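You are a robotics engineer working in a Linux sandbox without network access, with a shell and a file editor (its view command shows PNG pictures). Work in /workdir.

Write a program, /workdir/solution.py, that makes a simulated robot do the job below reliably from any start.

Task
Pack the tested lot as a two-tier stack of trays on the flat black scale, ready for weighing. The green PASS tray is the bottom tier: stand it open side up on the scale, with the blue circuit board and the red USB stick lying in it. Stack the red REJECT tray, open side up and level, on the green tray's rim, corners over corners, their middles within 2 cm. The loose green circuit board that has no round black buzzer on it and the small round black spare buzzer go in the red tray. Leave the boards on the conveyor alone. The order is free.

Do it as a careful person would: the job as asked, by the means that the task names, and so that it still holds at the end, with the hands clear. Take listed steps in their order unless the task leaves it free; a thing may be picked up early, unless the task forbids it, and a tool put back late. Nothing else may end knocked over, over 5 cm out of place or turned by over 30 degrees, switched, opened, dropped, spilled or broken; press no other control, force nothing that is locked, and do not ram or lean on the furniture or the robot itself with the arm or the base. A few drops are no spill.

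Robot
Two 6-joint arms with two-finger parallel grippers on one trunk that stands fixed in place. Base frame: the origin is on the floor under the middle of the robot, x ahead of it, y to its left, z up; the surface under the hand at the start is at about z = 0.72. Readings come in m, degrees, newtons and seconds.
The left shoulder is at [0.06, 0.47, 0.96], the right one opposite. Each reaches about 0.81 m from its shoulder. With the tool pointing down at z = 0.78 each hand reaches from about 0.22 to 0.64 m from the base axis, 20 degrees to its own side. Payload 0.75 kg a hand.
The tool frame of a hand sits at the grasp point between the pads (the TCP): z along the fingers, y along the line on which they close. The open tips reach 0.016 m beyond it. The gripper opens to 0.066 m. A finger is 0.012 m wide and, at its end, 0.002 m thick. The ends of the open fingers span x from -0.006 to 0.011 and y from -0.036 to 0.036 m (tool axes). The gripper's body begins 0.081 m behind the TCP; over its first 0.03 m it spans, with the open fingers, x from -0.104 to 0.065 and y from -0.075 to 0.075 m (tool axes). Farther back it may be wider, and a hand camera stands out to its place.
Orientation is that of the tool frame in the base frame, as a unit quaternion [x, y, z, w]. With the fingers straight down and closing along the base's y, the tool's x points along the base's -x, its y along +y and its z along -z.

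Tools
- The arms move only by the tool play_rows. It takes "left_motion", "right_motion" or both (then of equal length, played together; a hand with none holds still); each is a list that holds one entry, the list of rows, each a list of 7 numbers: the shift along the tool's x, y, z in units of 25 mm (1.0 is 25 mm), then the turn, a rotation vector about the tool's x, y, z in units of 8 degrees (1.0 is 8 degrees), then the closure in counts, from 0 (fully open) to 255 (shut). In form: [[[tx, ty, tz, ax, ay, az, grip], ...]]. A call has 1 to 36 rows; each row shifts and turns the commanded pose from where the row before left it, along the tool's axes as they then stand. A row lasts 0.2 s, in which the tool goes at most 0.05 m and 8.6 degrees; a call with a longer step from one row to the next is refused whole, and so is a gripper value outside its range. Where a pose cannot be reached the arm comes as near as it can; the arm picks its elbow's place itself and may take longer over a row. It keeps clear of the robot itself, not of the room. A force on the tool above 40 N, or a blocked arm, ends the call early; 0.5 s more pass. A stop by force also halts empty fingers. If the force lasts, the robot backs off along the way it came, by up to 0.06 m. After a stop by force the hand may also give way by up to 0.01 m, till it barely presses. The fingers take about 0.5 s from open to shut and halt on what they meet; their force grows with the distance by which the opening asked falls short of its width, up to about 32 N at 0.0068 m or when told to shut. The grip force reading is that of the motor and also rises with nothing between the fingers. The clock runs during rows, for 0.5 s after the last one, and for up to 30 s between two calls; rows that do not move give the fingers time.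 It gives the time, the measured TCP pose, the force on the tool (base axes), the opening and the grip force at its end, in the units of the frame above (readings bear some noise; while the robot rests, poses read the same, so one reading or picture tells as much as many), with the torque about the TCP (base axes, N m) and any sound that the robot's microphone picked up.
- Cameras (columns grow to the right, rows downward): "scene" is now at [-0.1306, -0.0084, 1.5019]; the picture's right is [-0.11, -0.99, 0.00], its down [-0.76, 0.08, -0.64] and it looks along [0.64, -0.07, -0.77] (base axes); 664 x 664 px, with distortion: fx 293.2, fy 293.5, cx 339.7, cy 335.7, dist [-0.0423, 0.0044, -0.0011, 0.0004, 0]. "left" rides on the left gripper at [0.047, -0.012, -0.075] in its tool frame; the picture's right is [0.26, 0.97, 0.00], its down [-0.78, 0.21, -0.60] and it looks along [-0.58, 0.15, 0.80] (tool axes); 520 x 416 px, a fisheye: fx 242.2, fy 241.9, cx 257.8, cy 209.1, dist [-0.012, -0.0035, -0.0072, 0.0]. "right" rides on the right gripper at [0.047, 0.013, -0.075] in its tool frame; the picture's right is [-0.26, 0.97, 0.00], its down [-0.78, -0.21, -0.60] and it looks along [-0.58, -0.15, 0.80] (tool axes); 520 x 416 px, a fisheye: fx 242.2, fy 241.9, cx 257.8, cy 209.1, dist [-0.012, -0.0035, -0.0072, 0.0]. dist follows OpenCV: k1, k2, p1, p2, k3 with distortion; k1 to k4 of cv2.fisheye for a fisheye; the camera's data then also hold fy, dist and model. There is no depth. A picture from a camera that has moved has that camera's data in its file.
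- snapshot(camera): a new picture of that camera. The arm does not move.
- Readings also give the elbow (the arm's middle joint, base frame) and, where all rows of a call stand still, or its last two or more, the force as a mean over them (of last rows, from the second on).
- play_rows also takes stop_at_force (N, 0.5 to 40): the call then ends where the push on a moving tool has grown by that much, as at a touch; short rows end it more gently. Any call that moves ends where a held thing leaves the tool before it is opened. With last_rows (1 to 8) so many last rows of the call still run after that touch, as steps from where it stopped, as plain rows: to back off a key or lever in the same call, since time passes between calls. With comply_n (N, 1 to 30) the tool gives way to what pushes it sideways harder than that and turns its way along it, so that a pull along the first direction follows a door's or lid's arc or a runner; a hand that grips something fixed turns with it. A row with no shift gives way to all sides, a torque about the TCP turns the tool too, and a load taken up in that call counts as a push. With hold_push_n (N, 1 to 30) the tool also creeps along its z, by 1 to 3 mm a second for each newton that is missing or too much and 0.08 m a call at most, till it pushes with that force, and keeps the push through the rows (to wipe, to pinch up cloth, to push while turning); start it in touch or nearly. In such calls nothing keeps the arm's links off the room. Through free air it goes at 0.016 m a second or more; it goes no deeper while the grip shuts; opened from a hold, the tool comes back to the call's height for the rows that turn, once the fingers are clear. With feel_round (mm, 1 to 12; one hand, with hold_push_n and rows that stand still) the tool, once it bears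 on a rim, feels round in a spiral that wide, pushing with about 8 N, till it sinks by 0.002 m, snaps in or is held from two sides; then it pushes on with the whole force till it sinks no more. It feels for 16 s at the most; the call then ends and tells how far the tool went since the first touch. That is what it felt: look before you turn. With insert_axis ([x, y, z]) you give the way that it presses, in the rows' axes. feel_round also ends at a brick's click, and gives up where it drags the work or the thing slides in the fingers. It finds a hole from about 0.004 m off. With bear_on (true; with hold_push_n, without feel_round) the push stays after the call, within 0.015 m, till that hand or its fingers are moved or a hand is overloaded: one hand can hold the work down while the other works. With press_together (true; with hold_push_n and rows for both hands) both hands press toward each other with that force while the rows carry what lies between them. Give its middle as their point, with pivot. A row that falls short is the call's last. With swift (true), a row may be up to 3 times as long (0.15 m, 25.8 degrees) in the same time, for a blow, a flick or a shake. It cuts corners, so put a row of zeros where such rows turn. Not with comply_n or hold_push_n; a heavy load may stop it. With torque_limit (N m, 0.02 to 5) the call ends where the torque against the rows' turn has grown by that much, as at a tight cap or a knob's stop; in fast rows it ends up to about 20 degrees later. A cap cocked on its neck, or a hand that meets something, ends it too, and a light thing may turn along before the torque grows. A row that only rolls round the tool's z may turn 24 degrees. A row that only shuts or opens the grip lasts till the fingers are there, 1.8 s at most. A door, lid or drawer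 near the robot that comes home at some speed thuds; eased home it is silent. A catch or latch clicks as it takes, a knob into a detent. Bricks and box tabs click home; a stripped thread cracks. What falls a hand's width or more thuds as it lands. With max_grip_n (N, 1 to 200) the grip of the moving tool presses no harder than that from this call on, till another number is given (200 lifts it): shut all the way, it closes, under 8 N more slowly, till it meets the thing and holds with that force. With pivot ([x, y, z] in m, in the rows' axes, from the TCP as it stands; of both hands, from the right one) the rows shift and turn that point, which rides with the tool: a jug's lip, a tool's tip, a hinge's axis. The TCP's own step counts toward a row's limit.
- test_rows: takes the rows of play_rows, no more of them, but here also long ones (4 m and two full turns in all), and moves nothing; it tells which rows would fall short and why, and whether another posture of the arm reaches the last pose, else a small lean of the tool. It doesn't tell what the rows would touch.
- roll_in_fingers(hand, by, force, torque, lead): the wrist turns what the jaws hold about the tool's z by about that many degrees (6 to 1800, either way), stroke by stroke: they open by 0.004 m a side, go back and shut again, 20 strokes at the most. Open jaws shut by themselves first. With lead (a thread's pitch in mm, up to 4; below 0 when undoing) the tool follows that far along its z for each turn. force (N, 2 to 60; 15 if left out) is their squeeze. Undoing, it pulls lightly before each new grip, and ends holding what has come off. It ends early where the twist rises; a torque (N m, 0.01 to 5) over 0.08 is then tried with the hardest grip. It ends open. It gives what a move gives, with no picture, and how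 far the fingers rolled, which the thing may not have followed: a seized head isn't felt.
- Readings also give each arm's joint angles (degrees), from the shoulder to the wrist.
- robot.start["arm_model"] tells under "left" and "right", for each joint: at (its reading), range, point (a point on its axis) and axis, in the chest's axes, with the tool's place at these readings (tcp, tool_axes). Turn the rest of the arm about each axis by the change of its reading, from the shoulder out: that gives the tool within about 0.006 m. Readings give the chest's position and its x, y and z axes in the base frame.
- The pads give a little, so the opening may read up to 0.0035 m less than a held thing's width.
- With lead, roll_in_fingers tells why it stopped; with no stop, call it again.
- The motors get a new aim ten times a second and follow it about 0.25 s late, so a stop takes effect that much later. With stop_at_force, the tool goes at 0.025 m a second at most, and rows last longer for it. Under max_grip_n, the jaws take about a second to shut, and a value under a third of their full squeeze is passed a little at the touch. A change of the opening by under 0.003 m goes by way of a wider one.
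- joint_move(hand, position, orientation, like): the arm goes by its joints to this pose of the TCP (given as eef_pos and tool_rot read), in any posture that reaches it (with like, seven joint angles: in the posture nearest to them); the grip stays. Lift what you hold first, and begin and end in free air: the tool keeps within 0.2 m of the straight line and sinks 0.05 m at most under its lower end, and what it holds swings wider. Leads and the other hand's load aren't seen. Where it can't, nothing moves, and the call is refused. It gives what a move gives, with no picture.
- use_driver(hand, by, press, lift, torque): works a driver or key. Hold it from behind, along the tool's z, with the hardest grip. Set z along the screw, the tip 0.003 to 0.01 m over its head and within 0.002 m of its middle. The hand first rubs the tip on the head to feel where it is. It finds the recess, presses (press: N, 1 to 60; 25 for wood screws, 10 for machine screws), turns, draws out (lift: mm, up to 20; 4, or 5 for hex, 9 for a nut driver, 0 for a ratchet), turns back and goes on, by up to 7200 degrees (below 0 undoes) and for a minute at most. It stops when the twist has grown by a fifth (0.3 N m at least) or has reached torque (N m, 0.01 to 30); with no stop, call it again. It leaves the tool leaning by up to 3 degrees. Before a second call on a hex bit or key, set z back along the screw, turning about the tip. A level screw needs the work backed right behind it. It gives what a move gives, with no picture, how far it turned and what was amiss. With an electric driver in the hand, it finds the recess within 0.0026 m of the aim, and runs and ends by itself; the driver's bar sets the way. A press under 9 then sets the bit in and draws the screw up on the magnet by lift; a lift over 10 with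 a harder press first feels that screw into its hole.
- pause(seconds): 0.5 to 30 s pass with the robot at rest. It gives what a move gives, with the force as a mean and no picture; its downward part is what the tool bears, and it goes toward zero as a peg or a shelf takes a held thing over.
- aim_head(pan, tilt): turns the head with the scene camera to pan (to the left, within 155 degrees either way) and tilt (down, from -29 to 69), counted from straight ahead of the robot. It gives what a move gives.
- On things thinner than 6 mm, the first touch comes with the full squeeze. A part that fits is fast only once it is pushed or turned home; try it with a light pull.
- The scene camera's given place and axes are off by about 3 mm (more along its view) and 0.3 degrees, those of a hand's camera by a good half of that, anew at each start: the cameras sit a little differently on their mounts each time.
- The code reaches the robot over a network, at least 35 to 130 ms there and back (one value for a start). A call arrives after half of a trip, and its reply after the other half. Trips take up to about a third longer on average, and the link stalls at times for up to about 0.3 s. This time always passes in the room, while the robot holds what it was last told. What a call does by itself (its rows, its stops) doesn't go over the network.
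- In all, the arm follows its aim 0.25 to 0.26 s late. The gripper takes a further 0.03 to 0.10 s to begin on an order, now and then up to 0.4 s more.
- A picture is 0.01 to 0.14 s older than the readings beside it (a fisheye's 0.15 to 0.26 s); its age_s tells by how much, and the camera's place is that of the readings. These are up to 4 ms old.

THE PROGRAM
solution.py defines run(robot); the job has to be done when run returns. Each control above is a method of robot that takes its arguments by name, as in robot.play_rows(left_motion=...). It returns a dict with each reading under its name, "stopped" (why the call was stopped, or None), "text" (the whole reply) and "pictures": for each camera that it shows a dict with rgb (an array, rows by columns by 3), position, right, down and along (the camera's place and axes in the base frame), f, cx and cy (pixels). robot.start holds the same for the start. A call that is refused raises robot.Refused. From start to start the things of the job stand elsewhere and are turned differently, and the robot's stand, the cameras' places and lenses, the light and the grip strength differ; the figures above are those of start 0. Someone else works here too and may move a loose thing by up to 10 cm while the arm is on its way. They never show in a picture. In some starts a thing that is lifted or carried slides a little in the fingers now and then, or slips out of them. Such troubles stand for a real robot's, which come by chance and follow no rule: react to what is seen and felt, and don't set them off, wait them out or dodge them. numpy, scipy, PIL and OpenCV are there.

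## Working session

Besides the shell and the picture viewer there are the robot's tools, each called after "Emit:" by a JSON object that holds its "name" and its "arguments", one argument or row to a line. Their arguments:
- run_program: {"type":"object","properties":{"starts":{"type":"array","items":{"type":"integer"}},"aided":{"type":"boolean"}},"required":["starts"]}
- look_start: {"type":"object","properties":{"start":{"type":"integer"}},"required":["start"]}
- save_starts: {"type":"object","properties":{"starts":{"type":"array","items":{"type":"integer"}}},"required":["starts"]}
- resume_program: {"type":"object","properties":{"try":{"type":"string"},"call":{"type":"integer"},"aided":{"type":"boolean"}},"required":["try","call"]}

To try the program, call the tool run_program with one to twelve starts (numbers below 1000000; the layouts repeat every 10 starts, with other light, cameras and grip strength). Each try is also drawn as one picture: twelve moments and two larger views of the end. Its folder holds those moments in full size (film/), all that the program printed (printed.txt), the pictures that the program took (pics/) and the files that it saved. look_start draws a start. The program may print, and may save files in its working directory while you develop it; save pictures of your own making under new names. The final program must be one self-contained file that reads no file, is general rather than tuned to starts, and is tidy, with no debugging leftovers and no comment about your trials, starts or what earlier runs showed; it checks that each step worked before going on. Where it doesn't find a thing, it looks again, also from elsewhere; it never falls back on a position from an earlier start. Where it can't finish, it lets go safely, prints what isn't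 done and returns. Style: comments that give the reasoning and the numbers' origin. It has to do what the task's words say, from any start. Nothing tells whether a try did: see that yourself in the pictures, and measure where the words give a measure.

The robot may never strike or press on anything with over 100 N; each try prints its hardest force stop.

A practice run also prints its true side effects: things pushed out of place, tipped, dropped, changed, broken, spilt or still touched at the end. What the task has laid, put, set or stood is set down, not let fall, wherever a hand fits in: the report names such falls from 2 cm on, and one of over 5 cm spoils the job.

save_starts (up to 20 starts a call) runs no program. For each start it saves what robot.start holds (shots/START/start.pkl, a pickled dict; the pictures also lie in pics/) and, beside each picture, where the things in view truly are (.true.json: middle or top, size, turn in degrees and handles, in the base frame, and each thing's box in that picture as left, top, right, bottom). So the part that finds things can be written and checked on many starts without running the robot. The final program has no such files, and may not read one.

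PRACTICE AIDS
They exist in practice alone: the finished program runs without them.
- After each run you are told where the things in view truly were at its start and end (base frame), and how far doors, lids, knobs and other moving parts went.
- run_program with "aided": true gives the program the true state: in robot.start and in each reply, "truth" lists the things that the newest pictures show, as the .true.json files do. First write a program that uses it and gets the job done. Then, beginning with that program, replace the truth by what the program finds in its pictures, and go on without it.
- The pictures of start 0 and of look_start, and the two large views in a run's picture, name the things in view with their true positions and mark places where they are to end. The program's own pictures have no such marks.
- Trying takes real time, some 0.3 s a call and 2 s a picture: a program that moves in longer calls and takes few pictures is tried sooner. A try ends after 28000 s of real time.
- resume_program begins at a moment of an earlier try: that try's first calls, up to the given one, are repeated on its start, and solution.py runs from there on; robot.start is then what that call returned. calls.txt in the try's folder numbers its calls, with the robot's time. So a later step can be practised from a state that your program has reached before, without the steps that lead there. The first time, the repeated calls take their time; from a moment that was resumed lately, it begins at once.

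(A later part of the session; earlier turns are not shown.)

```bash
cd /workdir && cat src/p4_arm.py src/p5_bench.py
```

```text
# ---------------------------------------------------------------- arms

JOINTS = [0, 1, 3, 4, 5, 6]
FULL_GAP = 66 * MM


class Trouble(Exception):
    pass


class Chain:
    """An arm's kinematics, from robot.start["arm_model"]."""

    def __init__(self, model, chest):
        self.zero = np.array(model["at"])[JOINTS] * DEG
        self.low, self.high = np.array(model["range"])[JOINTS].T * DEG + [[5 * DEG], [-5 * DEG]]
        self.high[2], self.low[4] = 161 * DEG, 10 * DEG
        self.points = apply(chest, np.array(model["point"])[JOINTS])
        axes = np.array(model["axis"])[JOINTS] @ chest[:3, :3].T
        self.axes = axes / np.linalg.norm(axes, axis=1, keepdims=True)
        self.tool = chest @ pose(model["tcp"], orthonormal(np.transpose(model["tool_axes"])))
        self.shoulder = self.points[1]
        self.wrist = apply(inv(self.tool), self.points[4])

    def forward(self, q):
        """Tool pose, Jacobian and a point on each joint's axis."""
        R, p, axes, points = np.eye(3), np.zeros(3), np.empty((6, 3)), np.empty((6, 3))
        for i, angle in enumerate(q - self.zero):
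            axes[i], points[i] = R @ self.axes[i], R @ self.points[i] + p
            R = R @ turn(*self.axes[i] * angle)
            p = points[i] - R @ self.points[i]
        T = pose(p, R) @ self.tool
        return T, np.vstack([np.cross(axes, T[:3, 3] - points).T, axes.T]), points

    def solve(self, goal, q):
        for _ in range(30):
            T, J, _ = self.forward(q)
            e = minus(goal, T)
            if np.abs(e).max() < 2e-5:
                break
            step = np.linalg.solve(J.T @ J + 1e-6 * np.eye(6), J.T @ e)
            q = q + step * min(1, 0.4 / np.abs(step).max())
        return q, np.abs(e).max() < 2e-5

    def arm_vector(self, T):
        return apply(T, self.wrist) - self.shoulder

    def angles(self, T, near=None):
        """Joint angles for a pose (elbow up, wrist bent down), or None where it is out of reach."""
        v = self.arm_vector(T)
        if np.linalg.norm(v) > 0.603:
            return None
        q = near
        if near is None:
            q = np.r_[np.arctan2(v[1], v[0]) * self.axes[0, 2], np.array([20, 95, 0, 65, 0]) * DEG]
            seed, J, _ = self.forward(q)
            q[5] = minus(T, seed)[3:] @ J[3:, 5]
        q, solved = self.solve(T, q)
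        if near is None:
            q[5] = wrap(q[5])
        return q if solved and (q > self.low).all() and (q < self.high).all() else None

    def follow(self, path, q):
        angles = []
        for T in path:
            q = self.angles(T, q)
            if q is None:
                return None
            angles.append(q)
        return angles

    def strain(self, T, q):
        """How near a pose lies to the ends of the arm's reach; 1 is worth avoiding."""
        over = [(np.linalg.norm(self.arm_vector(T)) - 0.575) / 0.012, (q[2] - 145 * DEG) / (6 * DEG),
                (30 * DEG - q[4]) / (8 * DEG), (abs(q[5]) - 140 * DEG) / (10 * DEG)]
        return np.sum(np.maximum(over, 0) ** 2)


def eased(length):
    """Fractions of a way that is length steps long; they start and end gently."""
    n = int(np.ceil(1.3 * length + 1e-9))
    s = np.arange(1, n + 1) / n
    return s - 0.3 * np.sin(2 * np.pi * s) / (2 * np.pi)


def line(A, B, step, long_way=False):
    """Poses from A to B. The turn about the vertical is kept apart from the rest, so that what
    is held level stays level."""
    D = B[:3, :3] @ A[:3, :3].T
    yaw = np.arctan2(D[1, 0] - D[0, 1], D[0, 0] + D[1, 1])
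    rest = Rotation.from_matrix(turn(z=-yaw) @ D).as_rotvec()
    if long_way:
        yaw -= np.copysign(2 * np.pi, yaw)
    shift = B[:3, 3] - A[:3, 3]
    length = max(np.linalg.norm(shift), np.hypot(yaw, np.linalg.norm(rest)) * 0.22) / step
    return [pose(A[:3, 3] + shift * k, turn(z=yaw * k) @ turn(*rest * k) @ A[:3, :3]) for k in eased(length)]


def hand_balls(gap):
    """Balls (x, y, z, radius in the tool frame) that fill the fingers, the body and the camera."""
    half = gap / 2 / MM
    finger = [(x, half + r, z, r) for z, r, xs in [(14, 2, (-4, 6)), (5, 3, (-5, 7)), (-5, 4.5, (-6, 8)),
                                                   (-16, 6.5, (-7, 8)), (-30, 10, (-8, 9)), (-50, 15, (-12, 12))]
              for x in xs]
    body = [(x, y, -96, 15) for x in (-89, -55, -20, 15, 50) for y in (-60, -20, 20, 60)]
    rest = [(47, 0, -80, 22), (0, 0, -150, 45), (0, 0, -200, 45)]
    return np.array(finger + [(x, -y, z, r) for x, y, z, r in finger] + body + rest) * MM


class Arm:
    def __init__(self, robot, side):
        start = robot.start
        self.robot, self.side = robot, side
        chest = pose(start["chest position"], np.transpose(start["chest axes"]))
        self.chain = Chain(start["arm_model"][side], chest)
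        self.note(start)
        self.mount = inv(self.read) @ View(start["pictures"][side]).place
        self.lens, self.gain = start["pictures"][side], white_balance(start["pictures"][side])
        self.grip = 0
        self.way, self.trim = np.ones(6), np.zeros((2, 6))
        self.shift, self.twist = np.zeros(3), np.eye(3)
        self.command = None

    def note(self, reply):
        side = self.side
        self.read = pose(reply[side + "_eef_pos"], Rotation.from_quat(reply[side + "_tool_rot"]).as_matrix())
        self.joints = [float(angle) for angle in reply[side + "_joint angles"]]
        self.q = self.chain.solve(self.read, np.array(self.joints)[JOINTS] * DEG)[0]
        self.gap = reply[side + "_finger_gap"]

    @property
    def hand(self):
        """Where the hand truly is, as far as its camera has told."""
        return pose(self.read[:3, 3] + self.shift, self.twist @ self.read[:3, :3])

    def as_read(self, T):
        return pose(T[:3, 3] - self.shift, self.twist.T @ T[:3, :3])

    def correct(self, seen, known):
        """Take the hand to be where it must be for a thing seen at one pose to stand at the other."""
        hand = known @ inv(seen) @ self.hand
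        self.shift, self.twist = hand[:3, 3] - self.read[:3, 3], hand[:3, :3] @ self.read[:3, :3].T

    def angles(self, T):
        return self.chain.angles(self.as_read(T))

    def within_reach(self, T):
        """T, drawn in towards the shoulder as far as the arm's length asks."""
        v = self.chain.arm_vector(self.as_read(T))
        share = np.sqrt(max(0.595 ** 2 - v[2] ** 2, 0)) / np.linalg.norm(v[:2])
        return pose(v * (1, 1, 0) * min(share - 1, 0)) @ T

    def balls(self, T, q, gap):
        """Hand and forearm as balls in the base frame."""
        local = hand_balls(gap)
        elbow, wrist = self.chain.forward(q)[2][[2, 4]]
        forearm = [np.r_[wrist + (elbow - wrist) * k, 35 * MM] for k in (0.2, 0.4, 0.6, 0.8)]
        return np.vstack([np.column_stack([apply(T, local[:, :3]), local[:, 3]]), forearm])

    def view(self):
        picture = self.robot.snapshot(camera=self.side)["pictures"][self.side]
        view = View(picture, self.gain)
        self.read = view.place @ inv(self.mount)
        self.q = self.chain.solve(self.read, self.q)[0]
        view.place = self.hand @ self.mount
        view.blockers = [(self.hand, solid) for solid in finger_solids(self.gap, 3 * MM)]
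        return view

    def lag(self, q, way):
        """How far the joints come to rest from their command, by weight and by friction."""
        reach = np.linalg.norm(self.chain.arm_vector(self.chain.forward(q)[0])[:2])
        weight = np.array([0, 4.0 * reach - 0.46, 0.28, 0, 0.1, 0])
        friction = np.array([0.15, 1.85 * reach + 0.35, 0.28, 0.2, 0.1, 0.15])
        return (weight - way * friction) * DEG + ((1 + way) * self.trim[0] + (1 - way) * self.trim[1]) / 2

    def resync(self):
        """Make the commanded pose known again: joint_move is the one call that sets it outright."""
        goal = raised(self.read, 20 * MM)
        try:
            self.note(self.robot.joint_move(hand=self.side, position=goal[:3, 3].tolist(), like=self.joints,
                                            orientation=Rotation.from_matrix(goal[:3, :3]).as_quat().tolist()))
        except self.robot.Refused:
            goal = self.chain.forward(self.q - self.lag(self.q, self.way))[0]
        self.command = goal

    def play(self, commands, still=0):
        if self.command is None:
            self.resync()
        rows = []
        for T in commands:
            local = inv(self.command) @ T
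            rv = Rotation.from_matrix(local[:3, :3]).as_rotvec()
            n = int(np.ceil(max(np.linalg.norm(local[:3, 3]) / 0.048, np.linalg.norm(rv) / (8.3 * DEG), 1e-6)))
            for i in range(n):
                rows.append([*turn(*rv * -i / n) @ local[:3, 3] / n / 0.025, *rv / n / (8 * DEG), self.grip])
            self.command = T
        rows += [[0] * 6 + [self.grip]] * still
        for i in range(0, len(rows), 36):
            try:
                reply = self.robot.play_rows(**{self.side + "_motion": [np.array(rows[i:i + 36], float).tolist()]})
            except self.robot.Refused as refusal:
                self.command = None
                raise Trouble("a move was refused: %s" % refusal)
            self.note(reply)
            if reply["stopped"]:
                self.command = self.read if "now the measured one" in reply["stopped"] else None
                raise Trouble(reply["stopped"])

    def run(self, angles, free=True):
        """Go through these joint angles. In free air, what is left over trims the next command."""
        commands, before = [], self.q
        for q in angles:
            self.way = np.where(np.abs(q - before) > 0.02 * DEG, np.sign(q - before), self.way)
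            if not free:
                self.way[1] = 1
            commands.append(self.chain.forward(q - self.lag(q, self.way))[0])
            before = q
        self.play(commands, still=2)
        if free:
            if np.abs(self.q - angles[-1]).max() > 4 * DEG:
                self.command = None
                raise Trouble("the %s arm did not get where it was sent" % self.side)
            self.trim += np.outer([1, 1], self.q - angles[-1]) * np.where([self.way > 0, self.way < 0], 1, 0.3)
            self.trim = np.clip(self.trim, -1.2 * DEG, 1.2 * DEG)

    def trace(self, path, free=True):
        angles = self.chain.follow([self.as_read(T) for T in path], self.q)
        if angles is None:
            raise Trouble("the %s arm cannot reach far enough" % self.side)
        self.run(angles, free)

    def move(self, goal, step=20 * MM, free=True):
        self.trace(line(self.hand, goal, step), free)

    def swing(self, goal):
        """Joint angles of a move by the joints, which cannot leave the arm's reach on its way."""
        q = self.angles(goal)
        if q is None:
            raise Trouble("the %s arm cannot reach far enough" % self.side)
        length = max(np.linalg.norm(goal[:3, 3] - self.hand[:3, 3]) / (33 * MM), np.abs(q - self.q).max() / (6 * DEG))
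        return [self.q + (q - self.q) * k for k in eased(length)]

    def touch_down(self, goal, start, step=2.5 * MM):
        """Lower the hand to start over goal, and on in steps till it is held up; then stop pushing.
        Tells how far over goal that was."""
        self.move(raised(goal, start), 12 * MM)
        height, over = min(start, self.hand[2, 3] - goal[2, 3]), []
        while height > -20 * MM:
            height -= step
            self.move(raised(goal, height), free=False)
            over.append(self.hand[2, 3] - goal[2, 3])
            if len(over) > 2 and over[-3] - over[-1] < 0.8 * step:
                self.play([self.chain.forward(self.q - self.lag(self.q, np.array([0, -0.4, 0, 0, 0, 0])))[0]], still=1)
                return over[-1]
        raise Trouble("the %s hand met nothing where it should" % self.side)

    def open(self, gap=FULL_GAP):
        self.grip = int(np.clip(255 * (1 - gap / FULL_GAP), 0, 255))
        self.play([], still=2)


# ---------------------------------------------------------------- what stands where

FIXTURES = [((0.22, -0.62, 0.0), (0.75, -0.51, 1.11)),
            ((0.63, -0.62, 0.0), (0.75, -0.51, 1.40)),
            ((0.65, -0.55, 0.0), (0.72, 0.27, 0.815)),
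            ((0.70, -0.55, 0.0), (1.00, 0.90, 0.93)),
            ((0.52, 0.225, 0.0), (0.75, 0.80, 0.80))]
BENCH_MIDDLE, BENCH_SPAN = (0.45, 0.04), (0.22, 0.53)
SCENE_SIGMA = np.array([10 * MM, 10 * MM, 0.1 * MM, 0.1 * DEG, 0.1 * DEG, 5 * DEG])
HAND_SIGMA = np.array([10 * MM, 10 * MM, 6 * MM, 3 * DEG, 3 * DEG, 5 * DEG])


class Bench:
    def __init__(self):
        self.scale = Scale("scale", "dark", (220, 170, 18))
        self.green = Tray("green tray", "green", (160, 120, 35))
        self.red = Tray("red tray", "red", (160, 120, 35))
        self.blue = Board("blue board", "blue", (94, 62, 12), (3.5, 5))
        self.board = Board("green board", "green", (94, 62, 12), (3.5, 5))
        self.stick = Stick("USB stick", "red", (43.5, 18, 9), (2.5, 6.5))
        self.buzzer = Buzzer("buzzer", "dark", (12.6, 12.6, 10))
        self.things = [self.scale, self.green, self.red, self.blue, self.board, self.stick, self.buzzer]
        self.homes = {self.buzzer: self.red, self.green: self.scale, self.stick: self.green,
                      self.blue: self.green, self.red: self.green, self.board: self.red}
        self.waits_for = {self.stick: [self.green], self.blue: [self.green], self.board: [self.red],
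                          self.red: [self.green, self.stick, self.blue]}
        self.misses = []

    def todo(self):
        return [thing for thing, home in self.homes.items() if thing.holder is not home]

    def others(self, thing):
        """The known things but this one and what it holds."""
        return [t for t in self.things if t.seat is not None and (thing is None or thing not in (t, t.holder))]

    def spots(self, thing):
        """Where a thing may go, in its home's frame."""
        home = self.homes[thing]
        if thing is self.green:
            far = np.sign(home.pose[0, 0])
            return [flat(far * 12 * MM, 0, home.size[2], yaw) for yaw in (np.pi / 2, -np.pi / 2)]
        if thing is self.red:
            return [flat(0, 0, home.size[2], yaw) for yaw in (0, np.pi)]
        mate = next(t for t, h in self.homes.items() if h is home and t is not thing and not isinstance(t, Tray))
        end = np.sign(mate.seat[0, 3]) if mate.holder is home else 0
        if isinstance(thing, Board):
            xs = (-23 * MM, 23 * MM)
            if end:
                near = (end * apply(mate.seat, mate.rim[0])[:, 0]).min()
                xs = [-end * np.clip(thing.size[0] / 2 + 9 * MM - near, 0, 23 * MM)]
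            return [flat(x, 0, WALL, yaw) for x in xs for yaw in (0, np.pi)]
        end = -end or -np.sign(home.pose[1, 0])
        if thing is self.stick:
            return [flat(end * 44 * MM, y * MM, WALL, yaw) for y in (0, -12, 12) for yaw in (np.pi / 2, -np.pi / 2)]
        return [flat(end * 50 * MM, y * MM, WALL, yaw) for y in (-27, 27) for yaw in np.arange(0, 360, 30) * DEG]

    def masked(self, view, thing):
        """The view, without what other things hide or could pass off as this one."""
        masked = copy.copy(view)
        masked.blockers = list(view.blockers)
        for other in self.others(thing):
            if self.things.index(other) > self.things.index(thing) and not isinstance(other, Tray):
                continue
            if other.colour == thing.colour or not isinstance(other, (Tray, Scale)):
                if not (thing.holder is self.red and other.pose[2, 3] < self.red.pose[2, 3] - 10 * MM):
                    masked.blockers.append((other.pose, Solid(other.corners, 4 * MM)))
            elif isinstance(other, Tray) and not (other is self.green and thing is self.red):
                masked.blockers += [(other.pose, Solid(box(*wall), 1 * MM)) for wall in other.blocks()]
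        return masked

    def floor(self, thing, eye, point):
        """What the line of sight from eye through point comes down on, and its height."""
        for holder in (self.red, self.green, self.scale):
            if holder.seat is None or self.things.index(holder) >= self.things.index(thing):
                continue
            inside = isinstance(holder, Tray) and not isinstance(thing, Tray)
            z = holder.pose[2, 3] + (WALL if inside else holder.size[2])
            middle = z + thing.outline_z.mean()
            if holder.covers(eye + (point - eye) * (middle - eye[2]) / (point[2] - eye[2]), 0 if inside else -20 * MM):
                return z
        return TABLE

    def spot(self, view, thing, middle, span, base, sigma):
        """The best fit of a thing in a view, on whatever it stands; None if there is none."""
        view = self.masked(view, thing)
        for fit in find(view, thing, middle, span, base, sigma):
            point = apply(fit.pose, (0, 0, thing.outline_z.mean()))
            z = self.floor(thing, view.place[:3, 3], point)
            if abs(z - base) > 10 * MM:
                fit = (find(view, thing, point[:2], (0.06, 0.06), z, sigma) + [fit])[0]
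            if sigma is HAND_SIGMA or all(t is not thing or apart(T, fit.pose) > 15 * MM for t, T in self.misses):
                return fit
        return None

    def refit(self, view, thing, guess, sigma=HAND_SIGMA):
        """The thing's pose close to a guess, from a view that may show only a part of it."""
        view, near = self.masked(view, thing), guess
        if not isinstance(thing, Tray) and tilt_of(guess) < 8 * DEG:
            near = search_near(view, thing, guess, 10 * MM)[1]
        fit = fit_outline(view, thing, near, sigma)
        if fit.shown < min(0.25 * len(thing.rim[0]), 15):
            return guess
        return fit.pose if fit.share > 0.6 else None

    def survey(self, view):
        """Find the trays, the scale and all that is not yet packed in the scene camera's view."""
        view.blockers = [(pose((0.05, 0.05 * (low[1] > 0), 0)), Solid(box(low, high))) for low, high in FIXTURES[2:]]
        scale, green, red = self.things[:3]
        if red.holder is green:
            T = self.refit(view, red, red.pose, SCENE_SIGMA)
            if T is None or apart(T, red.pose) > 10 * MM:
                red.put(red.pose)
        for thing in self.things:
            large = not isinstance(thing, (Board, Stick, Buzzer))
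            if red.holder is green if large else thing.holder is not None:
                continue
            fit = self.spot(view, thing, BENCH_MIDDLE, BENCH_SPAN, TABLE, SCENE_SIGMA)
            if fit is not None:
                thing.put(thing.turned_like(levelled(fit.pose), thing.pose), thing.holder)
            elif not large:
                thing.seat = None
        if scale.seat is not None and green.seat is not None:
            off = minus(green.pose, scale.pose @ self.spots(green)[0])
            square = np.linalg.norm(off[:3]) < 12 * MM and abs(wrap(off[5], np.pi)) < 8 * DEG
            green.put(green.pose, scale if square else None)

    def see(self, arm, thing, view=None):
        """Look for a thing round where it should be. Tells how far from there it is."""
        view, before = view or arm.view(), thing.pose
        fit = self.spot(view, thing, before[:2, 3], (0.13, 0.13), before[2, 3], HAND_SIGMA)
        if fit is None:
            return None
        T = thing.turned_like(fit.pose, before)
        if isinstance(thing, Tray) and fit.share > 0.85 and fit.spread[3:5].max() < 1.4 * DEG and tilt_of(T) < 9 * DEG:
            known = levelled(T, self.floor(thing, view.place[:3, 3], apply(T, (0, 0, thing.outline_z.mean()))))
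            if apart(T, before) < 25 * MM and abs(minus(T, before)[5]) < 9 * DEG:
                known = levelled(before, known[2, 3])
            arm.correct(T, known)
            view.place, T = arm.hand @ arm.mount, known
        elif tilt_of(T) < 9 * DEG:
            T = levelled(T)
        thing.put(T, thing.holder)
        return apart(T, before)

    def lies_in(self, arm, view, thing):
        """Whether the view shows the thing flat on the floor of its tray; it is noted either way."""
        home = self.homes[thing]
        thing.put(thing.pose, home)
        if self.see(arm, thing, view) is None:
            thing.holder = thing.seat = None
        elif home.covers(thing.pose[:3, 3], -5 * MM) and tilt_of(thing.seat) < 9 * DEG and thing.seat[2, 3] < 15 * MM:
            thing.seat = levelled(thing.seat, WALL)
        else:
            thing.put(thing.pose)
        return thing.holder is home
```

```bash
cd /workdir && cat src/p6_plan.py src/p7_job.py
```

```text
# ---------------------------------------------------------------- planning

class Room:
    """Boxes to keep clear of."""

    def __init__(self, things, solid=False):
        boxes = [(np.eye(4), low, high) for low, high in np.array(FIXTURES)]
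        for thing in things:
            boxes += [(inv(thing.pose), *b) for b in (Thing.blocks(thing) if solid else thing.blocks())]
        self.back, self.low, self.high = (np.array(column) for column in zip(*boxes))

    def clearance(self, balls):
        local = np.einsum("bij,pj->pbi", self.back[:, :3, :3], balls[:, :3]) + self.back[:, :3, 3]
        out = np.maximum(self.low - local, local - self.high)
        distance = np.linalg.norm(np.maximum(out, 0), axis=-1) + np.minimum(out.max(-1), 0)
        return (distance.min(1) - balls[:, 3]).min()


class Plan:
    """Which arm takes a thing, by which grip (the hand in the thing's frame), and to which spot."""

    def __init__(self, arm, thing, grip, home, spot):
        self.arm, self.thing, self.grip, self.home, self.spot = arm, thing, grip, home, spot

    @property
    def target(self):
        return self.home.pose @ self.spot

    @property
    def held(self):
        return self.arm.hand @ inv(self.grip)


def awkwardness(arm, T, gap, room, lift):
    q, over = arm.angles(T), raised(T, lift)
    high = None if q is None else arm.chain.angles(arm.as_read(over), q)
    if high is None:
        return np.inf, None
    balls = arm.balls(T, q, gap)
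    clear = min(room.clearance(balls), room.clearance(arm.balls(over, high, FULL_GAP)),
                min(z - r for z, r in balls[:, 2:] if r > 10 * MM) - TABLE - 10 * MM)
    strain = max(arm.chain.strain(arm.as_read(T), q), arm.chain.strain(arm.as_read(over), high))
    return strain + (max(15 * MM - clear, 0) / (5 * MM)) ** 2, q


def make_plan(bench, arms, thing, failed=()):
    """The arm, the grip and the spot that keep farthest from limits and obstacles at both ends."""
    home, room, picks, plans = bench.homes[thing], Room(t for t in bench.others(None) if t is not thing), [], []
    for arm, grip in itertools.product(arms, thing.grips()):
        cost, q = awkwardness(arm, thing.pose @ grip, thing.opening, room, 90 * MM)
        if q is not None:
            cost += 3 * sum(old is not None and old.arm is arm and old.thing is thing and
                            np.linalg.norm(minus(old.grip, grip)[3:]) < 40 * DEG for old in failed)
            picks.append((cost + (np.arccos(-grip[2, 2]) / (14 * DEG)) ** 2, arm, grip, q))
    for cost, arm, grip, q in sorted(picks, key=lambda pick: pick[0]):
        if len(plans) > 5 and cost > sorted(p[0] for p in plans)[5]:
            break
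        for spot in bench.spots(thing):
            final = home.pose @ spot @ grip
            extra, end = awkwardness(arm, final, thing.thickness[1] + 4 * MM, room, 70 * MM)
            if thing is bench.red:
                extra += (78 * MM - (final - home.pose)[1, 3] * np.sign(arm.chain.shoulder[1])) / (15 * MM)
            if end is not None:
                roll = 0.4 * abs(end[5] - q[5]) + 0.1 * abs(q[5])
                plans.append((cost + extra + roll, Plan(arm, thing, grip, home, spot), q))
    for cost, plan, q in sorted(plans, key=lambda p: p[0]):
        if way(bench, plan, thing.pose, plan.target, q):
            plan.cost = cost
            return plan
    return None


def way(bench, plan, start, end, q):
    """Hand poses that carry a thing from start to over end, as low as what lies between allows."""
    arm, thing, grip = plan.arm, plan.thing, plan.grip
    room = Room(bench.others(thing), solid=True)
    under = np.column_stack([thing.rim[0], np.zeros(len(thing.rim[0]))])
    shape = np.vstack([under, [np.r_[apply(grip, b[:3]), b[3]] for b in hand_balls(thing.thickness[1])[:-2]]])
    for long_way in (False, True):
        path = [levelled(start, TABLE)] + line(levelled(start, TABLE), levelled(end, TABLE), 22 * MM, long_way)
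        lifts = np.full(len(path), 38 * MM)
        for i, T in enumerate(path):
            while lifts[i] < 0.12 and room.clearance(
                    np.column_stack([apply(raised(T, lifts[i]), shape[:, :3]), shape[:, 3]])) < 20 * MM:
                lifts[i] += 4 * MM
        lifts[0] = max(lifts[0], start[2, 3] - TABLE)
        ahead = np.abs(np.subtract.outer(*[np.arange(len(path))] * 2))
        lifts = (lifts - 18 * MM * np.maximum(ahead - 1, 0)).max(1)
        path = [raised(T, lift) @ grip for T, lift in zip(path, lifts)]
        path = line(start @ grip, path[0], 12 * MM) + path[1:]
        if arm.chain.follow([arm.as_read(T) for T in path], q) is not None:
            return path
    return None


def vantage(bench, arm, eyes, aim, targets, like=None, beside=None):
    """A hand pose with the camera at one of eyes that shows most of the target points."""
    room, best = Room(bench.others(None), solid=True), (np.inf, None)
    for eye, spin, nod in itertools.product(eyes, np.arange(0, 360, 20) * DEG, np.array([10, 20, 30]) * DEG):
        along = (aim - eye) / np.linalg.norm(aim - eye)
        right = np.cross(along, (np.cos(spin), np.sin(spin), 0))
        right /= np.linalg.norm(right)
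        camera = pose(eye, np.column_stack([right, np.cross(along, right), along]) @ turn(x=-nod))
        T = camera @ inv(arm.mount)
        q = arm.angles(T)
        if q is None:
            continue
        view, balls = View(arm.lens, place=camera), arm.balls(T, q, FULL_GAP)
        view.blockers = [(T, solid) for solid in finger_solids(FULL_GAP, 5 * MM)]
        clear = min(room.clearance(balls) - 30 * MM, np.inf if beside is None else between(balls, beside))
        cost = (30 * (1 - view.shows(targets).mean()) + arm.chain.strain(arm.as_read(T), q)
                + (max(40 * MM - clear, 0) / (10 * MM)) ** 2 + 0.3 * abs(q[5]))
        cost += np.linalg.norm(eye - eyes[0]) / (10 * MM)
        if like is not None:
            cost += np.linalg.norm(minus(T, like)[3:]) / (30 * DEG)
        if clear > 0 and cost < best[0]:
            best = cost, T
    if best[1] is None:
        raise Trouble("the %s hand cannot get a view" % arm.side)
    return best[1]


# ---------------------------------------------------------------- the job

PARKED = {"left": pose((0.30, 0.44, 0.99), down(np.pi)), "right": pose((0.30, -0.37, 0.99), down(np.pi))}
TRAVEL_Z = 0.87
TRIES = 6


class Job:
    def __init__(self, robot):
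        self.robot, self.bench = robot, Bench()
        self.arms = [Arm(robot, "left"), Arm(robot, "right")]
        self.gain = white_balance(robot.start["pictures"]["scene"])
        self.plan, self.failed, self.load = None, [], None

    def travel(self, arm, goal):
        """Take the empty hand to goal: up, across over everything on the bench, and down."""
        if arm.hand[2, 3] < TRAVEL_Z - 10 * MM:
            arm.move(arm.within_reach(raised(arm.hand, TRAVEL_Z - arm.hand[2, 3])))
        arm.grip = 0
        if goal[2, 3] < TRAVEL_Z:
            arm.run(arm.swing(arm.within_reach(raised(goal, TRAVEL_Z - goal[2, 3]))))
            arm.move(goal)
        else:
            arm.run(arm.swing(goal))

    def park(self, arm):
        if np.abs(minus(arm.hand, PARKED[arm.side])[:3]).max() > 30 * MM:
            self.travel(arm, PARKED[arm.side])

    def survey(self):
        for arm in self.arms:
            self.park(arm)
        self.bench.survey(View(self.robot.snapshot(camera="scene")["pictures"]["scene"], self.gain))

    def seek(self, thing):
        """Go over the bench with the hands' cameras till the thing shows."""
        bench = self.bench
        for y, x in itertools.product((-0.12, 0.12, -0.33, 0.34), (0.36, 0.5)):
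            arm, aim = self.arms[y < 0], np.array([x, y, TABLE])
            around = aim + box((-0.1, -0.12, 0), (0.1, 0.12, 0))
            self.park(self.arms[y > 0])
            with contextlib.suppress(Trouble):
                self.travel(arm, vantage(bench, arm, [aim + (-back, 0, 0.27) for back in (0.02, 0.08, 0.14)], aim, around))
            fit = bench.spot(arm.view(), thing, aim[:2], (0.13, 0.15), TABLE, HAND_SIGMA)
            if fit is not None and fit.score > 1.7 * thing.faint:
                thing.put(levelled(fit.pose, bench.floor(thing, arm.hand[:3, 3], fit.pose[:3, 3])))
                self.park(arm)
                return
        raise Trouble("the %s is nowhere to be seen" % thing.name)

    def look(self, arm, thing, view=None):
        moved = self.bench.see(arm, thing, view)
        if moved is None:
            if not isinstance(thing, Tray):
                self.bench.misses.append((thing, thing.pose))
            raise Trouble("the %s is not where it was seen" % thing.name)
        return moved

    def choose(self, thing):
        self.plan = make_plan(self.bench, self.arms, thing, self.failed)
        if self.plan is None:
            if not isinstance(thing, Tray):
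                self.bench.misses.append((thing, thing.pose))
            raise Trouble("no arm can take the %s to the %s" % (thing.name, self.bench.homes[thing].name))
        return self.plan

    def pick(self, thing):
        """Close in on a thing until it is seen to lie still under the fingers, and grip it."""
        bench, used = self.bench, None
        plan = self.choose(thing)
        for _ in range(6):
            arm, planned = plan.arm, thing.pose
            if used not in (None, arm):
                self.park(used)
            if isinstance(thing, Tray):
                self.check(arm, thing, thing.pose @ plan.grip)
            else:
                if used is not arm:
                    self.check(arm, plan.home, plan.target @ plan.grip)
                self.travel(arm, raised(thing.pose @ plan.grip, 90 * MM))
                self.look(arm, thing)
            used = arm
            if apart(thing.pose, planned) > 15 * MM or not way(bench, plan, thing.pose, plan.target, None):
                plan = self.choose(thing)
                continue
            if isinstance(thing, Tray):
                self.travel(arm, raised(thing.pose @ plan.grip, 70 * MM))
            arm.move(raised(thing.pose @ plan.grip, 35 * MM))
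            T = bench.refit(arm.view(), thing, thing.pose)
            if T is not None and apart(T, thing.pose) < 8 * MM:
                break
        else:
            raise Trouble("the %s does not lie still" % thing.name)
        thing.put(T if tilt_of(thing.pose) > 1 * DEG else levelled(T))
        goal = thing.pose @ plan.grip
        arm.open(thing.opening)
        if isinstance(thing, Tray):
            arm.move(raised(goal, 26 * MM))
            arm.move(goal, 8 * MM, free=False)
        else:
            arm.touch_down(goal, 14 * MM)
        if arm.hand[2, 3] - goal[2, 3] > 11 * MM:
            raise Trouble("the fingers came down on top of the %s" % thing.name)
        self.load = plan
        arm.open(0)
        if not thing.thickness[0] < arm.gap < thing.thickness[1]:
            self.load = None
            raise Trouble("the fingers missed the %s" % thing.name)
        plan.grip = inv(thing.pose) @ arm.hand
        return plan

    def carry(self, plan, end):
        path = way(self.bench, plan, plan.held, end, plan.arm.q)
        if path is None:
            raise Trouble("there is no way to carry the %s" % plan.thing.name)
        plan.arm.trace(path)
        if plan.arm.gap < plan.thing.thickness[0]:
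            raise Trouble("the %s slipped out" % plan.thing.name)

    def release(self, arm):
        self.load = None
        arm.open(arm.gap + 8 * MM)
        arm.move(raised(arm.hand, 45 * MM), 10 * MM)

    def lay(self, thing):
        """Put a thing on the scale or in its tray, and see that it lies there."""
        bench, plan = self.bench, self.pick(thing)
        arm, home = plan.arm, plan.home
        self.carry(plan, plan.target)
        view = arm.view()
        held = bench.refit(view, thing, plan.held)
        if held is not None:
            plan.grip = inv(held) @ arm.hand
        if home is not bench.scale:
            view.blockers.append((plan.held, Solid(thing.corners, 8 * MM)))
            T = bench.refit(view, home, home.pose)
            if T is None:
                arm.move(raised(arm.hand, 60 * MM))
                self.look(arm, home)
                self.carry(plan, plan.target)
            else:
                home.put(levelled(T, home.pose[2, 3]), home.holder)
        goal = plan.target @ plan.grip
        arm.move(raised(goal, arm.hand[2, 3] - goal[2, 3] - 5 * MM))
        arm.move(raised(goal, 24 * MM), 12 * MM)
        if arm.touch_down(goal, 12 * MM) > 16 * MM:
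            raise Trouble("something is in the way of the %s" % thing.name)
        thing.put(plan.target)
        self.release(arm)
        if home is not bench.scale:
            twist = arm.twist
            self.check(arm, home, plan.target @ plan.grip, thing)
            if home is bench.red and tilt_of(pose(R=arm.twist @ twist.T)) > 4 * DEG:
                home.put(home.pose)
                raise Trouble("the red tray has tipped")

    def check(self, arm, tray, like, *more):
        """Look into a tray from above, with the hand turned much as it is in the pose like."""
        middle = apply(tray.pose, (0, 0, 20 * MM))
        near = arm.chain.shoulder - middle
        near *= (1, 1, 0) / np.linalg.norm(near[:2])
        eyes = [middle + near * shift + (0, 0, 0.2) for shift in (0, 0.03, 0.06)]
        rim = apply(raised(tray.pose, tray.size[2]), tray.rim[0])
        self.travel(arm, vantage(self.bench, arm, eyes, middle, rim, like=like))
        self.contents(arm, tray, *more)

    def contents(self, arm, tray, *more):
        """See that the tray stands where it should, with all that it should hold so far."""
        view = arm.view()
        self.look(arm, tray, view)
        for thing in self.bench.things[3:]:
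            if (thing in more or thing.holder is tray) and not self.bench.lies_in(arm, view, thing):
                raise Trouble("the %s does not lie in the %s" % (thing.name, tray.name))

    def post(self, plan, watcher):
        """A pose from which the free hand's camera looks down on both rims, clear of the other hand."""
        arm, green, final = plan.arm, plan.home, plan.target @ plan.grip
        middle, side = green.pose[:3, 3], np.sign(watcher.chain.shoulder[1])
        rims = np.vstack([apply(raised(green.pose, z), green.rim[0]) for z in (35 * MM, 85 * MM)])
        beside = np.vstack([arm.balls(raised(final, z), arm.q, 20 * MM)[:-4] for z in (0, 30 * MM, 60 * MM)])
        eyes = [middle + (0, side * y, z) for y in (0.072, 0.12) for z in (0.28, 0.24)]
        return vantage(self.bench, watcher, eyes, middle + (0, 0, 50 * MM), rims, beside=beside)

    def stack(self):
        """Set the red tray on the green one's rim, guided by the free hand's camera."""
        bench = self.bench
        green, red, plan = bench.green, bench.red, self.pick(bench.red)
        arm, watcher = plan.arm, self.arms[plan.arm is self.arms[0]]
        self.travel(watcher, self.post(plan, watcher))
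        self.contents(watcher, green)
        self.carry(plan, plan.target)

        def offset(guess):
            view = watcher.view()
            body = Solid(box((-0.104, -0.075, -0.25), (0.065, 0.075, -0.081)), 8 * MM)
            view.blockers += [(arm.hand, solid) for solid in finger_solids(arm.gap, 10 * MM) + [body]]
            T = bench.refit(view, red, guess)
            if T is None:
                raise Trouble("the red tray is not to be seen over the green one")
            plan.grip = inv(T) @ arm.hand
            self.log("seen", T, plan)
            return minus(T, plan.target)

        offset(plan.held)
        for height in (17 * MM, 11 * MM):
            arm.move(raised(plan.target, height) @ plan.grip, 12 * MM)
            offset(plan.held)
        aim = np.zeros(6)
        for left in reversed(range(7)):
            arm.touch_down(plus(plan.target, aim) @ plan.grip, 8 * MM, 2 * MM)
            off = offset(plan.held)
            walls = np.abs(off[:3] @ green.pose[:3, :2]) + abs(off[5]) * green.size[1::-1] / 4
            if not left or off[2] < 2.5 * MM and walls.min() < 1.8 * MM and walls.max() < 3.5 * MM:
                break
            aim[:2] -= 0.5 * np.clip(off[:2], -3 * MM, 3 * MM)
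            arm.move(raised(arm.hand, 20 * MM), 8 * MM)
        red.put(plan.target)
        self.release(arm)
        self.park(arm)
        off = offset(plan.target)
        red.put(plus(plan.target, off))
        if np.abs(off[:2]).max() > 8 * MM or abs(off[5]) > 5 * DEG or tilt_of(red.pose) > 2.5 * DEG:
            raise Trouble("the red tray does not stand squarely on the green one")
        red.put(levelled(red.pose, plan.target[2, 3]), green)

    def log(self, *a):
        pass

    def recover(self):
        """Set down what is still held, where it came from or else where it is, and free the hands."""
        plan = self.load
        if plan is not None and plan.arm.gap > plan.thing.thickness[0]:
            for other in self.arms:
                if other is not plan.arm:
                    self.park(other)
            with contextlib.suppress(Trouble):
                if apart(plan.held, plan.thing.pose) > 10 * MM:
                    self.carry(plan, plan.thing.pose)
            goal = levelled(plan.held, TABLE) @ plan.grip
            with contextlib.suppress(Trouble):
                plan.arm.touch_down(goal, max(plan.arm.hand[2, 3] - goal[2, 3] - 10 * MM, 0), 4 * MM)
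        self.load = None
        for arm in self.arms:
            if arm.grip == 255:
                self.release(arm)

    def work(self):
        bench = self.bench
        self.robot.aim_head(pan=0, tilt=55)
        for arm in self.arms:
            arm.resync()
        tries = collections.Counter()
        while len(self.failed) < 4 * TRIES:
            self.plan = None
            try:
                self.recover()
                self.survey()
                todo = bench.todo()
                ready = [t for t in todo if tries[t] < TRIES and not set(bench.waits_for.get(t, ())) & set(todo)]
                if not ready:
                    return
                thing = min(ready, key=lambda t: tries[t] // 2)
                tries[thing] += 1
                for needed in (bench.homes[thing], thing):
                    if needed.seat is None:
                        self.seek(needed)
                self.stack() if thing is bench.red else self.lay(thing)
            except Trouble as trouble:
                print("Trying again, as %s." % trouble)
                self.failed.append(self.plan)
        with contextlib.suppress(Trouble):
            self.recover()


def run(robot):
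    job = Job(robot)
    job.work()
    for thing in job.bench.todo():
        print("Not done: the %s is not in its place on the %s." % (thing.name, job.bench.homes[thing].name))
```

```bash
cd /workdir && cat dev/h.py dev/ed.py dev/s.sh dev/ctx.sh dev/cases.py dev/c1.py; ls runs | tail -5
```

```text
# ======== dev harness ========
import pickle, traceback, time
np.set_printoptions(precision=1, suppress=True, linewidth=200)
_N={'scale':'kitchen scale','green tray':'pass tray','red tray':'reject tray','blue board':'circuit board','green board':'circuit board without a buzzer','USB stick':'usb stick','buzzer':'spare buzzer'}
_TR={}; _F=[None,None,None]; _CALL=[0]; _SNAP=[0]; _CASES=[]; _LAST=[None]; _J=[]; _LOADED=set()
def _w(*a):
    print('[%d]'%_CALL[0],*a,file=_F[0]); _F[0].flush()
def _tp(n):
    t=_TR.get(_N[n])
    if t is None: return None
    return flat(t['centre'][0],t['centre'][1],t['foot_top_z'][0],(t['yaw']+(90 if t['size'][1]>t['size'][0] else 0))*DEG)
def _e(T,T0):
    if T is None or T0 is None: return None
    return np.r_[(T[:3,3]-T0[:3,3])*1000,wrap(yaw_of(T)-yaw_of(T0),np.pi)/DEG,tilt_of(T)/DEG]
def _md(d): return np.r_[d[:3]*1000,d[3:]/DEG]
class _Rob:
    def __init__(s,r): s.r=r; s.start=r.start; s.Refused=r.Refused; s.upd(r.start)
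    def upd(s,r):
        for t in r.get('truth',[]) or []:
            if 'size' in t and 'centre' in t and t['name'] in _N.values() and t['centre'][0]<0.72:
                o=_TR.get(t['name']); _TR[t['name']]=t
                if o is not None and _F[0] is not None and np.linalg.norm(np.subtract(o['centre'],t['centre']))>0.004 and t['name'] not in _LOADED:
                    _w('TRUE MOVE',t['name'],np.subtract(t['centre'],o['centre'])*1000,'tilt',t.get('tilt'))
    def __getattr__(s,k):
        f=getattr(s.r,k)
        def g(**a):
            try: r=f(**a)
            except s.Refused as e: _w('REFUSED',k,e); raise
            _CALL[0]+=1
            if _J and _J[0].load: _LOADED.update(_N[x.name] for x in _J[0].bench.things if _J[0].load.thing in (x,x.holder))
            if k=='snapshot':
                s.upd(r)
                if not _J[0].load and a['camera']=='scene': _LOADED.clear()
                _SNAP[0]+=1; r['pictures'][a['camera']]['n']=_SNAP[0]
            else: _LAST[0]=r
            if r.get('stopped'): _w('STOPPED',r['stopped'])
            if 'heard' in r.get('text','') or 'sound' in r.get('text',''): _w('SOUND',[l for l in r['text'].split('\n') if 'heard' in l or 'sound' in l])
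            return r
        return g
def _wrap(cls,name,after,before=None):
    f=getattr(cls,name)
    def g(self,*a,**k):
        if before: before(self,name,*a)
        r=f(self,*a,**k); after(self,r,*a); return r
    setattr(cls,name,g)
def _case(b,kind,v,t,*a):
    _CASES.append(dict(kind=kind,call=_CALL[0],n=v.lens.get('n'),lens={k:x for k,x in v.lens.items() if k!='rgb'},place=v.place.copy(),
      blockers=[(T,s.corners,s.normals,s.offsets) for T,s in v.blockers],thing=t.name,args=a,
      state=[(x.holder and x.holder.name,x.seat) for x in b.things],truth={x.name:_tp(x.name) for x in b.things},tilt={x.name:_TR.get(_N[x.name],{}).get('tilt') for x in b.things}))
def _rel(a,b):
    A,B=_tp(a),_tp(b)
    if A is None or B is None: return None
    return '%s tilt %s'%(_e(inv(B)@A,np.eye(4))[:4],_TR[_N[a]].get('tilt'))
def _se(t):
    if t.seat is None: return ' None'
    return (_e(t.pose,_tp(t.name))[:4] if _tp(t.name) is not None else t.pose[:3,3]*1000).round().astype(int)
_wrap(Bench,'survey',lambda j,r,v:_w('survey',*['%s%s%s'%(t.name,'*' if t.holder else '',_se(t)) for t in j.things if t.holder is None or isinstance(t,Tray)]))
_wrap(Bench,'see',lambda j,r,arm,t,*a:_w('see',arm.side,t.name,None if r is None else 'moved %.0f'%(r*1000),'%.2f %.2f'%(_F[2].score,_F[2].share) if _F[2] else None,_F[2] and _F[2].spread[3:5]/DEG,'err',_e(t.pose,_tp(t.name)),*(['shift',arm.shift*1000,Rotation.from_matrix(arm.twist).as_rotvec()/DEG] if isinstance(t,Tray) else [])))
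_mp=make_plan
def make_plan(b,arms,t,*a):
    p=_mp(b,arms,t,*a)
    if p is None: return p
    _w('PLAN',t.name,p.arm.side,'cost %.1f'%p.cost,'lean %.0f'%(np.arcsin(-p.grip[2,0])/DEG),p.grip[:3,3]*1000,'spot',p.spot[:2,3]*1000); return p
_wrap(Job,'pick',lambda j,p,t:_w('picked',t.name,'gap %.1f'%(p.arm.gap*1000)))
_wrap(Job,'lay',lambda j,p,t:_w('LAID',t.name,t.holder and t.holder.name,'seat',_e(t.seat,np.eye(4)) if t.holder else '','true',_rel(t.name,j.bench.homes[t].name)))
_wrap(Job,'stack',lambda j,p:_w('STACKED',_e(j.bench.red.seat,np.eye(4)),'true',_rel('red tray','green tray')))
_wrap(Job,'seek',lambda j,p,t:_w('SOUGHT',t.name,_se(t)))
_MV=[]
_wrap(Arm,'move',lambda a,r,g,*x:_MV.append((a.hand[2,3]-g[2,3])*1000))
_wrap(Arm,'touch_down',lambda a,h,g,*r:_w('touch',a.side,'over %.1f'%(h*1000),'hand-goal',_md(minus(a.hand,g)),'deficits',np.array(_MV)),lambda *a:_MV.clear())
_wrap(Bench,'spot',lambda j,f,*a:_F.__setitem__(2,f),_case)
_fo=fit_outline
def fit_outline(view,thing,guess,sigma):
    f=_fo(view,thing,guess,sigma); _F[1]=f; return f
_wrap(Bench,'refit',lambda j,T,v,t,g,*a:_w('  refit',t.name,'%.2f'%_F[1].share,_F[1].count,None if _F[1].pose is None else _md(minus(_F[1].pose,g)),'err',_e(T,_tp(t.name))),_case)
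def _log(j,k,*a):
    if k=='seen':
        T,plan=a; _w('   stack off',_md(minus(T,plan.target)),'true',_e(_tp('red tray'),None if _tp('green tray') is None else raised(_tp('green tray'),.035)),_TR.get('reject tray',{}).get('tilt'))
Job.log=_log
_wrap(Job,'__init__',lambda j,r,*a:_J.__setitem__(slice(None),[j]))
_ti=Trouble.__init__
def _tinit(s,*a): _ti(s,*a); _w('TROUBLE',*a)
Trouble.__init__=_tinit
_run=run
def run(robot):
    _F[:]=[open('log.txt','w'),None,None]; _TR.clear(); _CALL[0]=_SNAP[0]=0; _CASES.clear(); t0=time.process_time()
    try: _run(_Rob(robot))
    except Exception:
        _w(traceback.format_exc()); print('CRASH',traceback.format_exc()[-300:])
    _w('END cpu %.0f'%(time.process_time()-t0),'t',_LAST[0]['t'],*['| %s %s'%(t.name,_rel(t.name,h.name)) for t,h in _J[0].bench.homes.items()])
    pickle.dump(dict(cases=_CASES,gains=dict(scene=_J[0].gain,**{a.side:a.gain for a in _J[0].arms})),open('cases.pkl','wb'))
def sub(f,a,b,n=1):
    f='/workdir/'+f; s=open(f).read(); assert s.count(a)>=1,(f,a); open(f,'w').write(s.replace(a,b) if n==0 else s.replace(a,b,n))
def between(f,a,b,new):
    f='/workdir/'+f; s=open(f).read(); i=s.index(a); j=s.index(b,i) if b else len(s); open(f,'w').write(s[:i]+new+s[j:])
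#!/bin/sh
# summary of runs: s.sh NNN
for d in /workdir/runs/$1*; do echo "== $(basename $d)"; grep -E "TROUBLE|TRUE MOVE|STOPPED|SOUND|REFUSED|SOUGHT|Error|END" $d/log.txt | sed 's/  */ /g; s/tilt 0//g; s/\. / /g; s/\.\]/]/g' | cut -c1-${2:-260} | head -${3:-14}; done
#!/bin/sh
# ctx.sh run before after : log lines round each trouble
grep -B${2:-4} -A${3:-2} -E "TROUBLE" /workdir/runs/$1/log.txt | grep -v STOPPED | sed 's/  */ /g; s/tilt 0//g; s/\. / /g; s/\.\]/]/g; s/\[ /[/g' | cut -c1-${4:-170} | head -${5:-40}
from lib import *
import copy
def load_cases(run):
    d=glob.glob('/workdir/runs/'+run+'*')[0] if not os.path.isdir('/workdir/runs/'+run) else '/workdir/runs/'+run
    D=pickle.load(open(d+'/cases.pkl','rb')); fs=sorted(f for f in glob.glob(d+'/pics/*.png') if not os.path.basename(f).startswith('000'))
    for c in D['cases']:
        c['file']=fs[c['n']-1]; c['cam']=c['file'][:-4].split('_')[-1]; c['gain']=D['gains'][c['cam']]; c['run']=os.path.basename(d)
    return D['cases']
def restore(c):
    lens=dict(c['lens']); lens['rgb']=cv2.imread(c['file'])[...,::-1].copy()
    v=View(lens,c['gain'],c['place'].copy())
    for T,corners,n,o in c['blockers']:
        s=Solid.__new__(Solid); s.corners,s.normals,s.offsets=corners,n,o; v.blockers.append((T,s))
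    b=Bench(); N={t.name:t for t in b.things}
    for t,(h,seat) in zip(b.things,c['state']): t.holder,t.seat=N.get(h),seat
    return b,v,N[c['thing']]
def err(T,T0):
    if T is None or T0 is None: return None
    return np.r_[(T[:3,3]-T0[:3,3])*1000,wrap(yaw_of(T)-yaw_of(T0),np.pi)/DEG,tilt_of(T)/DEG]
# offline: plans from the true layouts
from lib import *
import time
NAMES={'kitchen scale':'scale','pass tray':'green','reject tray':'red','circuit board':'blue','circuit board without a buzzer':'board','usb stick':'stick','spare buzzer':'buzzer'}
class R: pass
def make(i):
    r=R(); r.start=pickle.load(open(f'/workdir/shots/{i}/start.pkl','rb')); j=Job(r); LOG,_=load(20+i%10)
    for n,a in NAMES.items(): getattr(j.bench,a).put(true_pose(LOG[1]['truth'][n]))
    return j
if __name__=='__main__':
  for i in range(10):
    j=make(i); b=j.bench; out=''; t0=time.time()
    for t,h in b.homes.items():
        try: p=make_plan(b,j.arms,t)
        except Trouble as e: out+='| %s NONE '%t.name; t.put(h.pose@b.spots(t)[0],h); continue
        a=p.arm; q0=a.angles(t.pose@p.grip); q1=a.angles(h.pose@p.spot@p.grip); lean=np.arcsin(-p.grip[2,0])/DEG
        out+='| %s%s c%.0f l%.0f r%.0f>%.0f '%(t.name[0]+t.name.split()[-1][0],a.side[0],p.cost,lean,q0[5]/DEG,q1[5]/DEG)
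        if t is b.red:
            w=j.arms[a is j.arms[0]]; P=j.post(p,w)
            out+='w%s eye%s'%((((p.target@p.grip)-h.pose)[:2,3]*1000).round(),(((P@w.mount)-h.pose)[:2,3]*1000).round())
        t.put(h.pose@p.spot,h)
    print(i,out,'%.1fs'%(time.time()-t0))
011_start57
011_start58
011_start59
012_start43
013_start43
```

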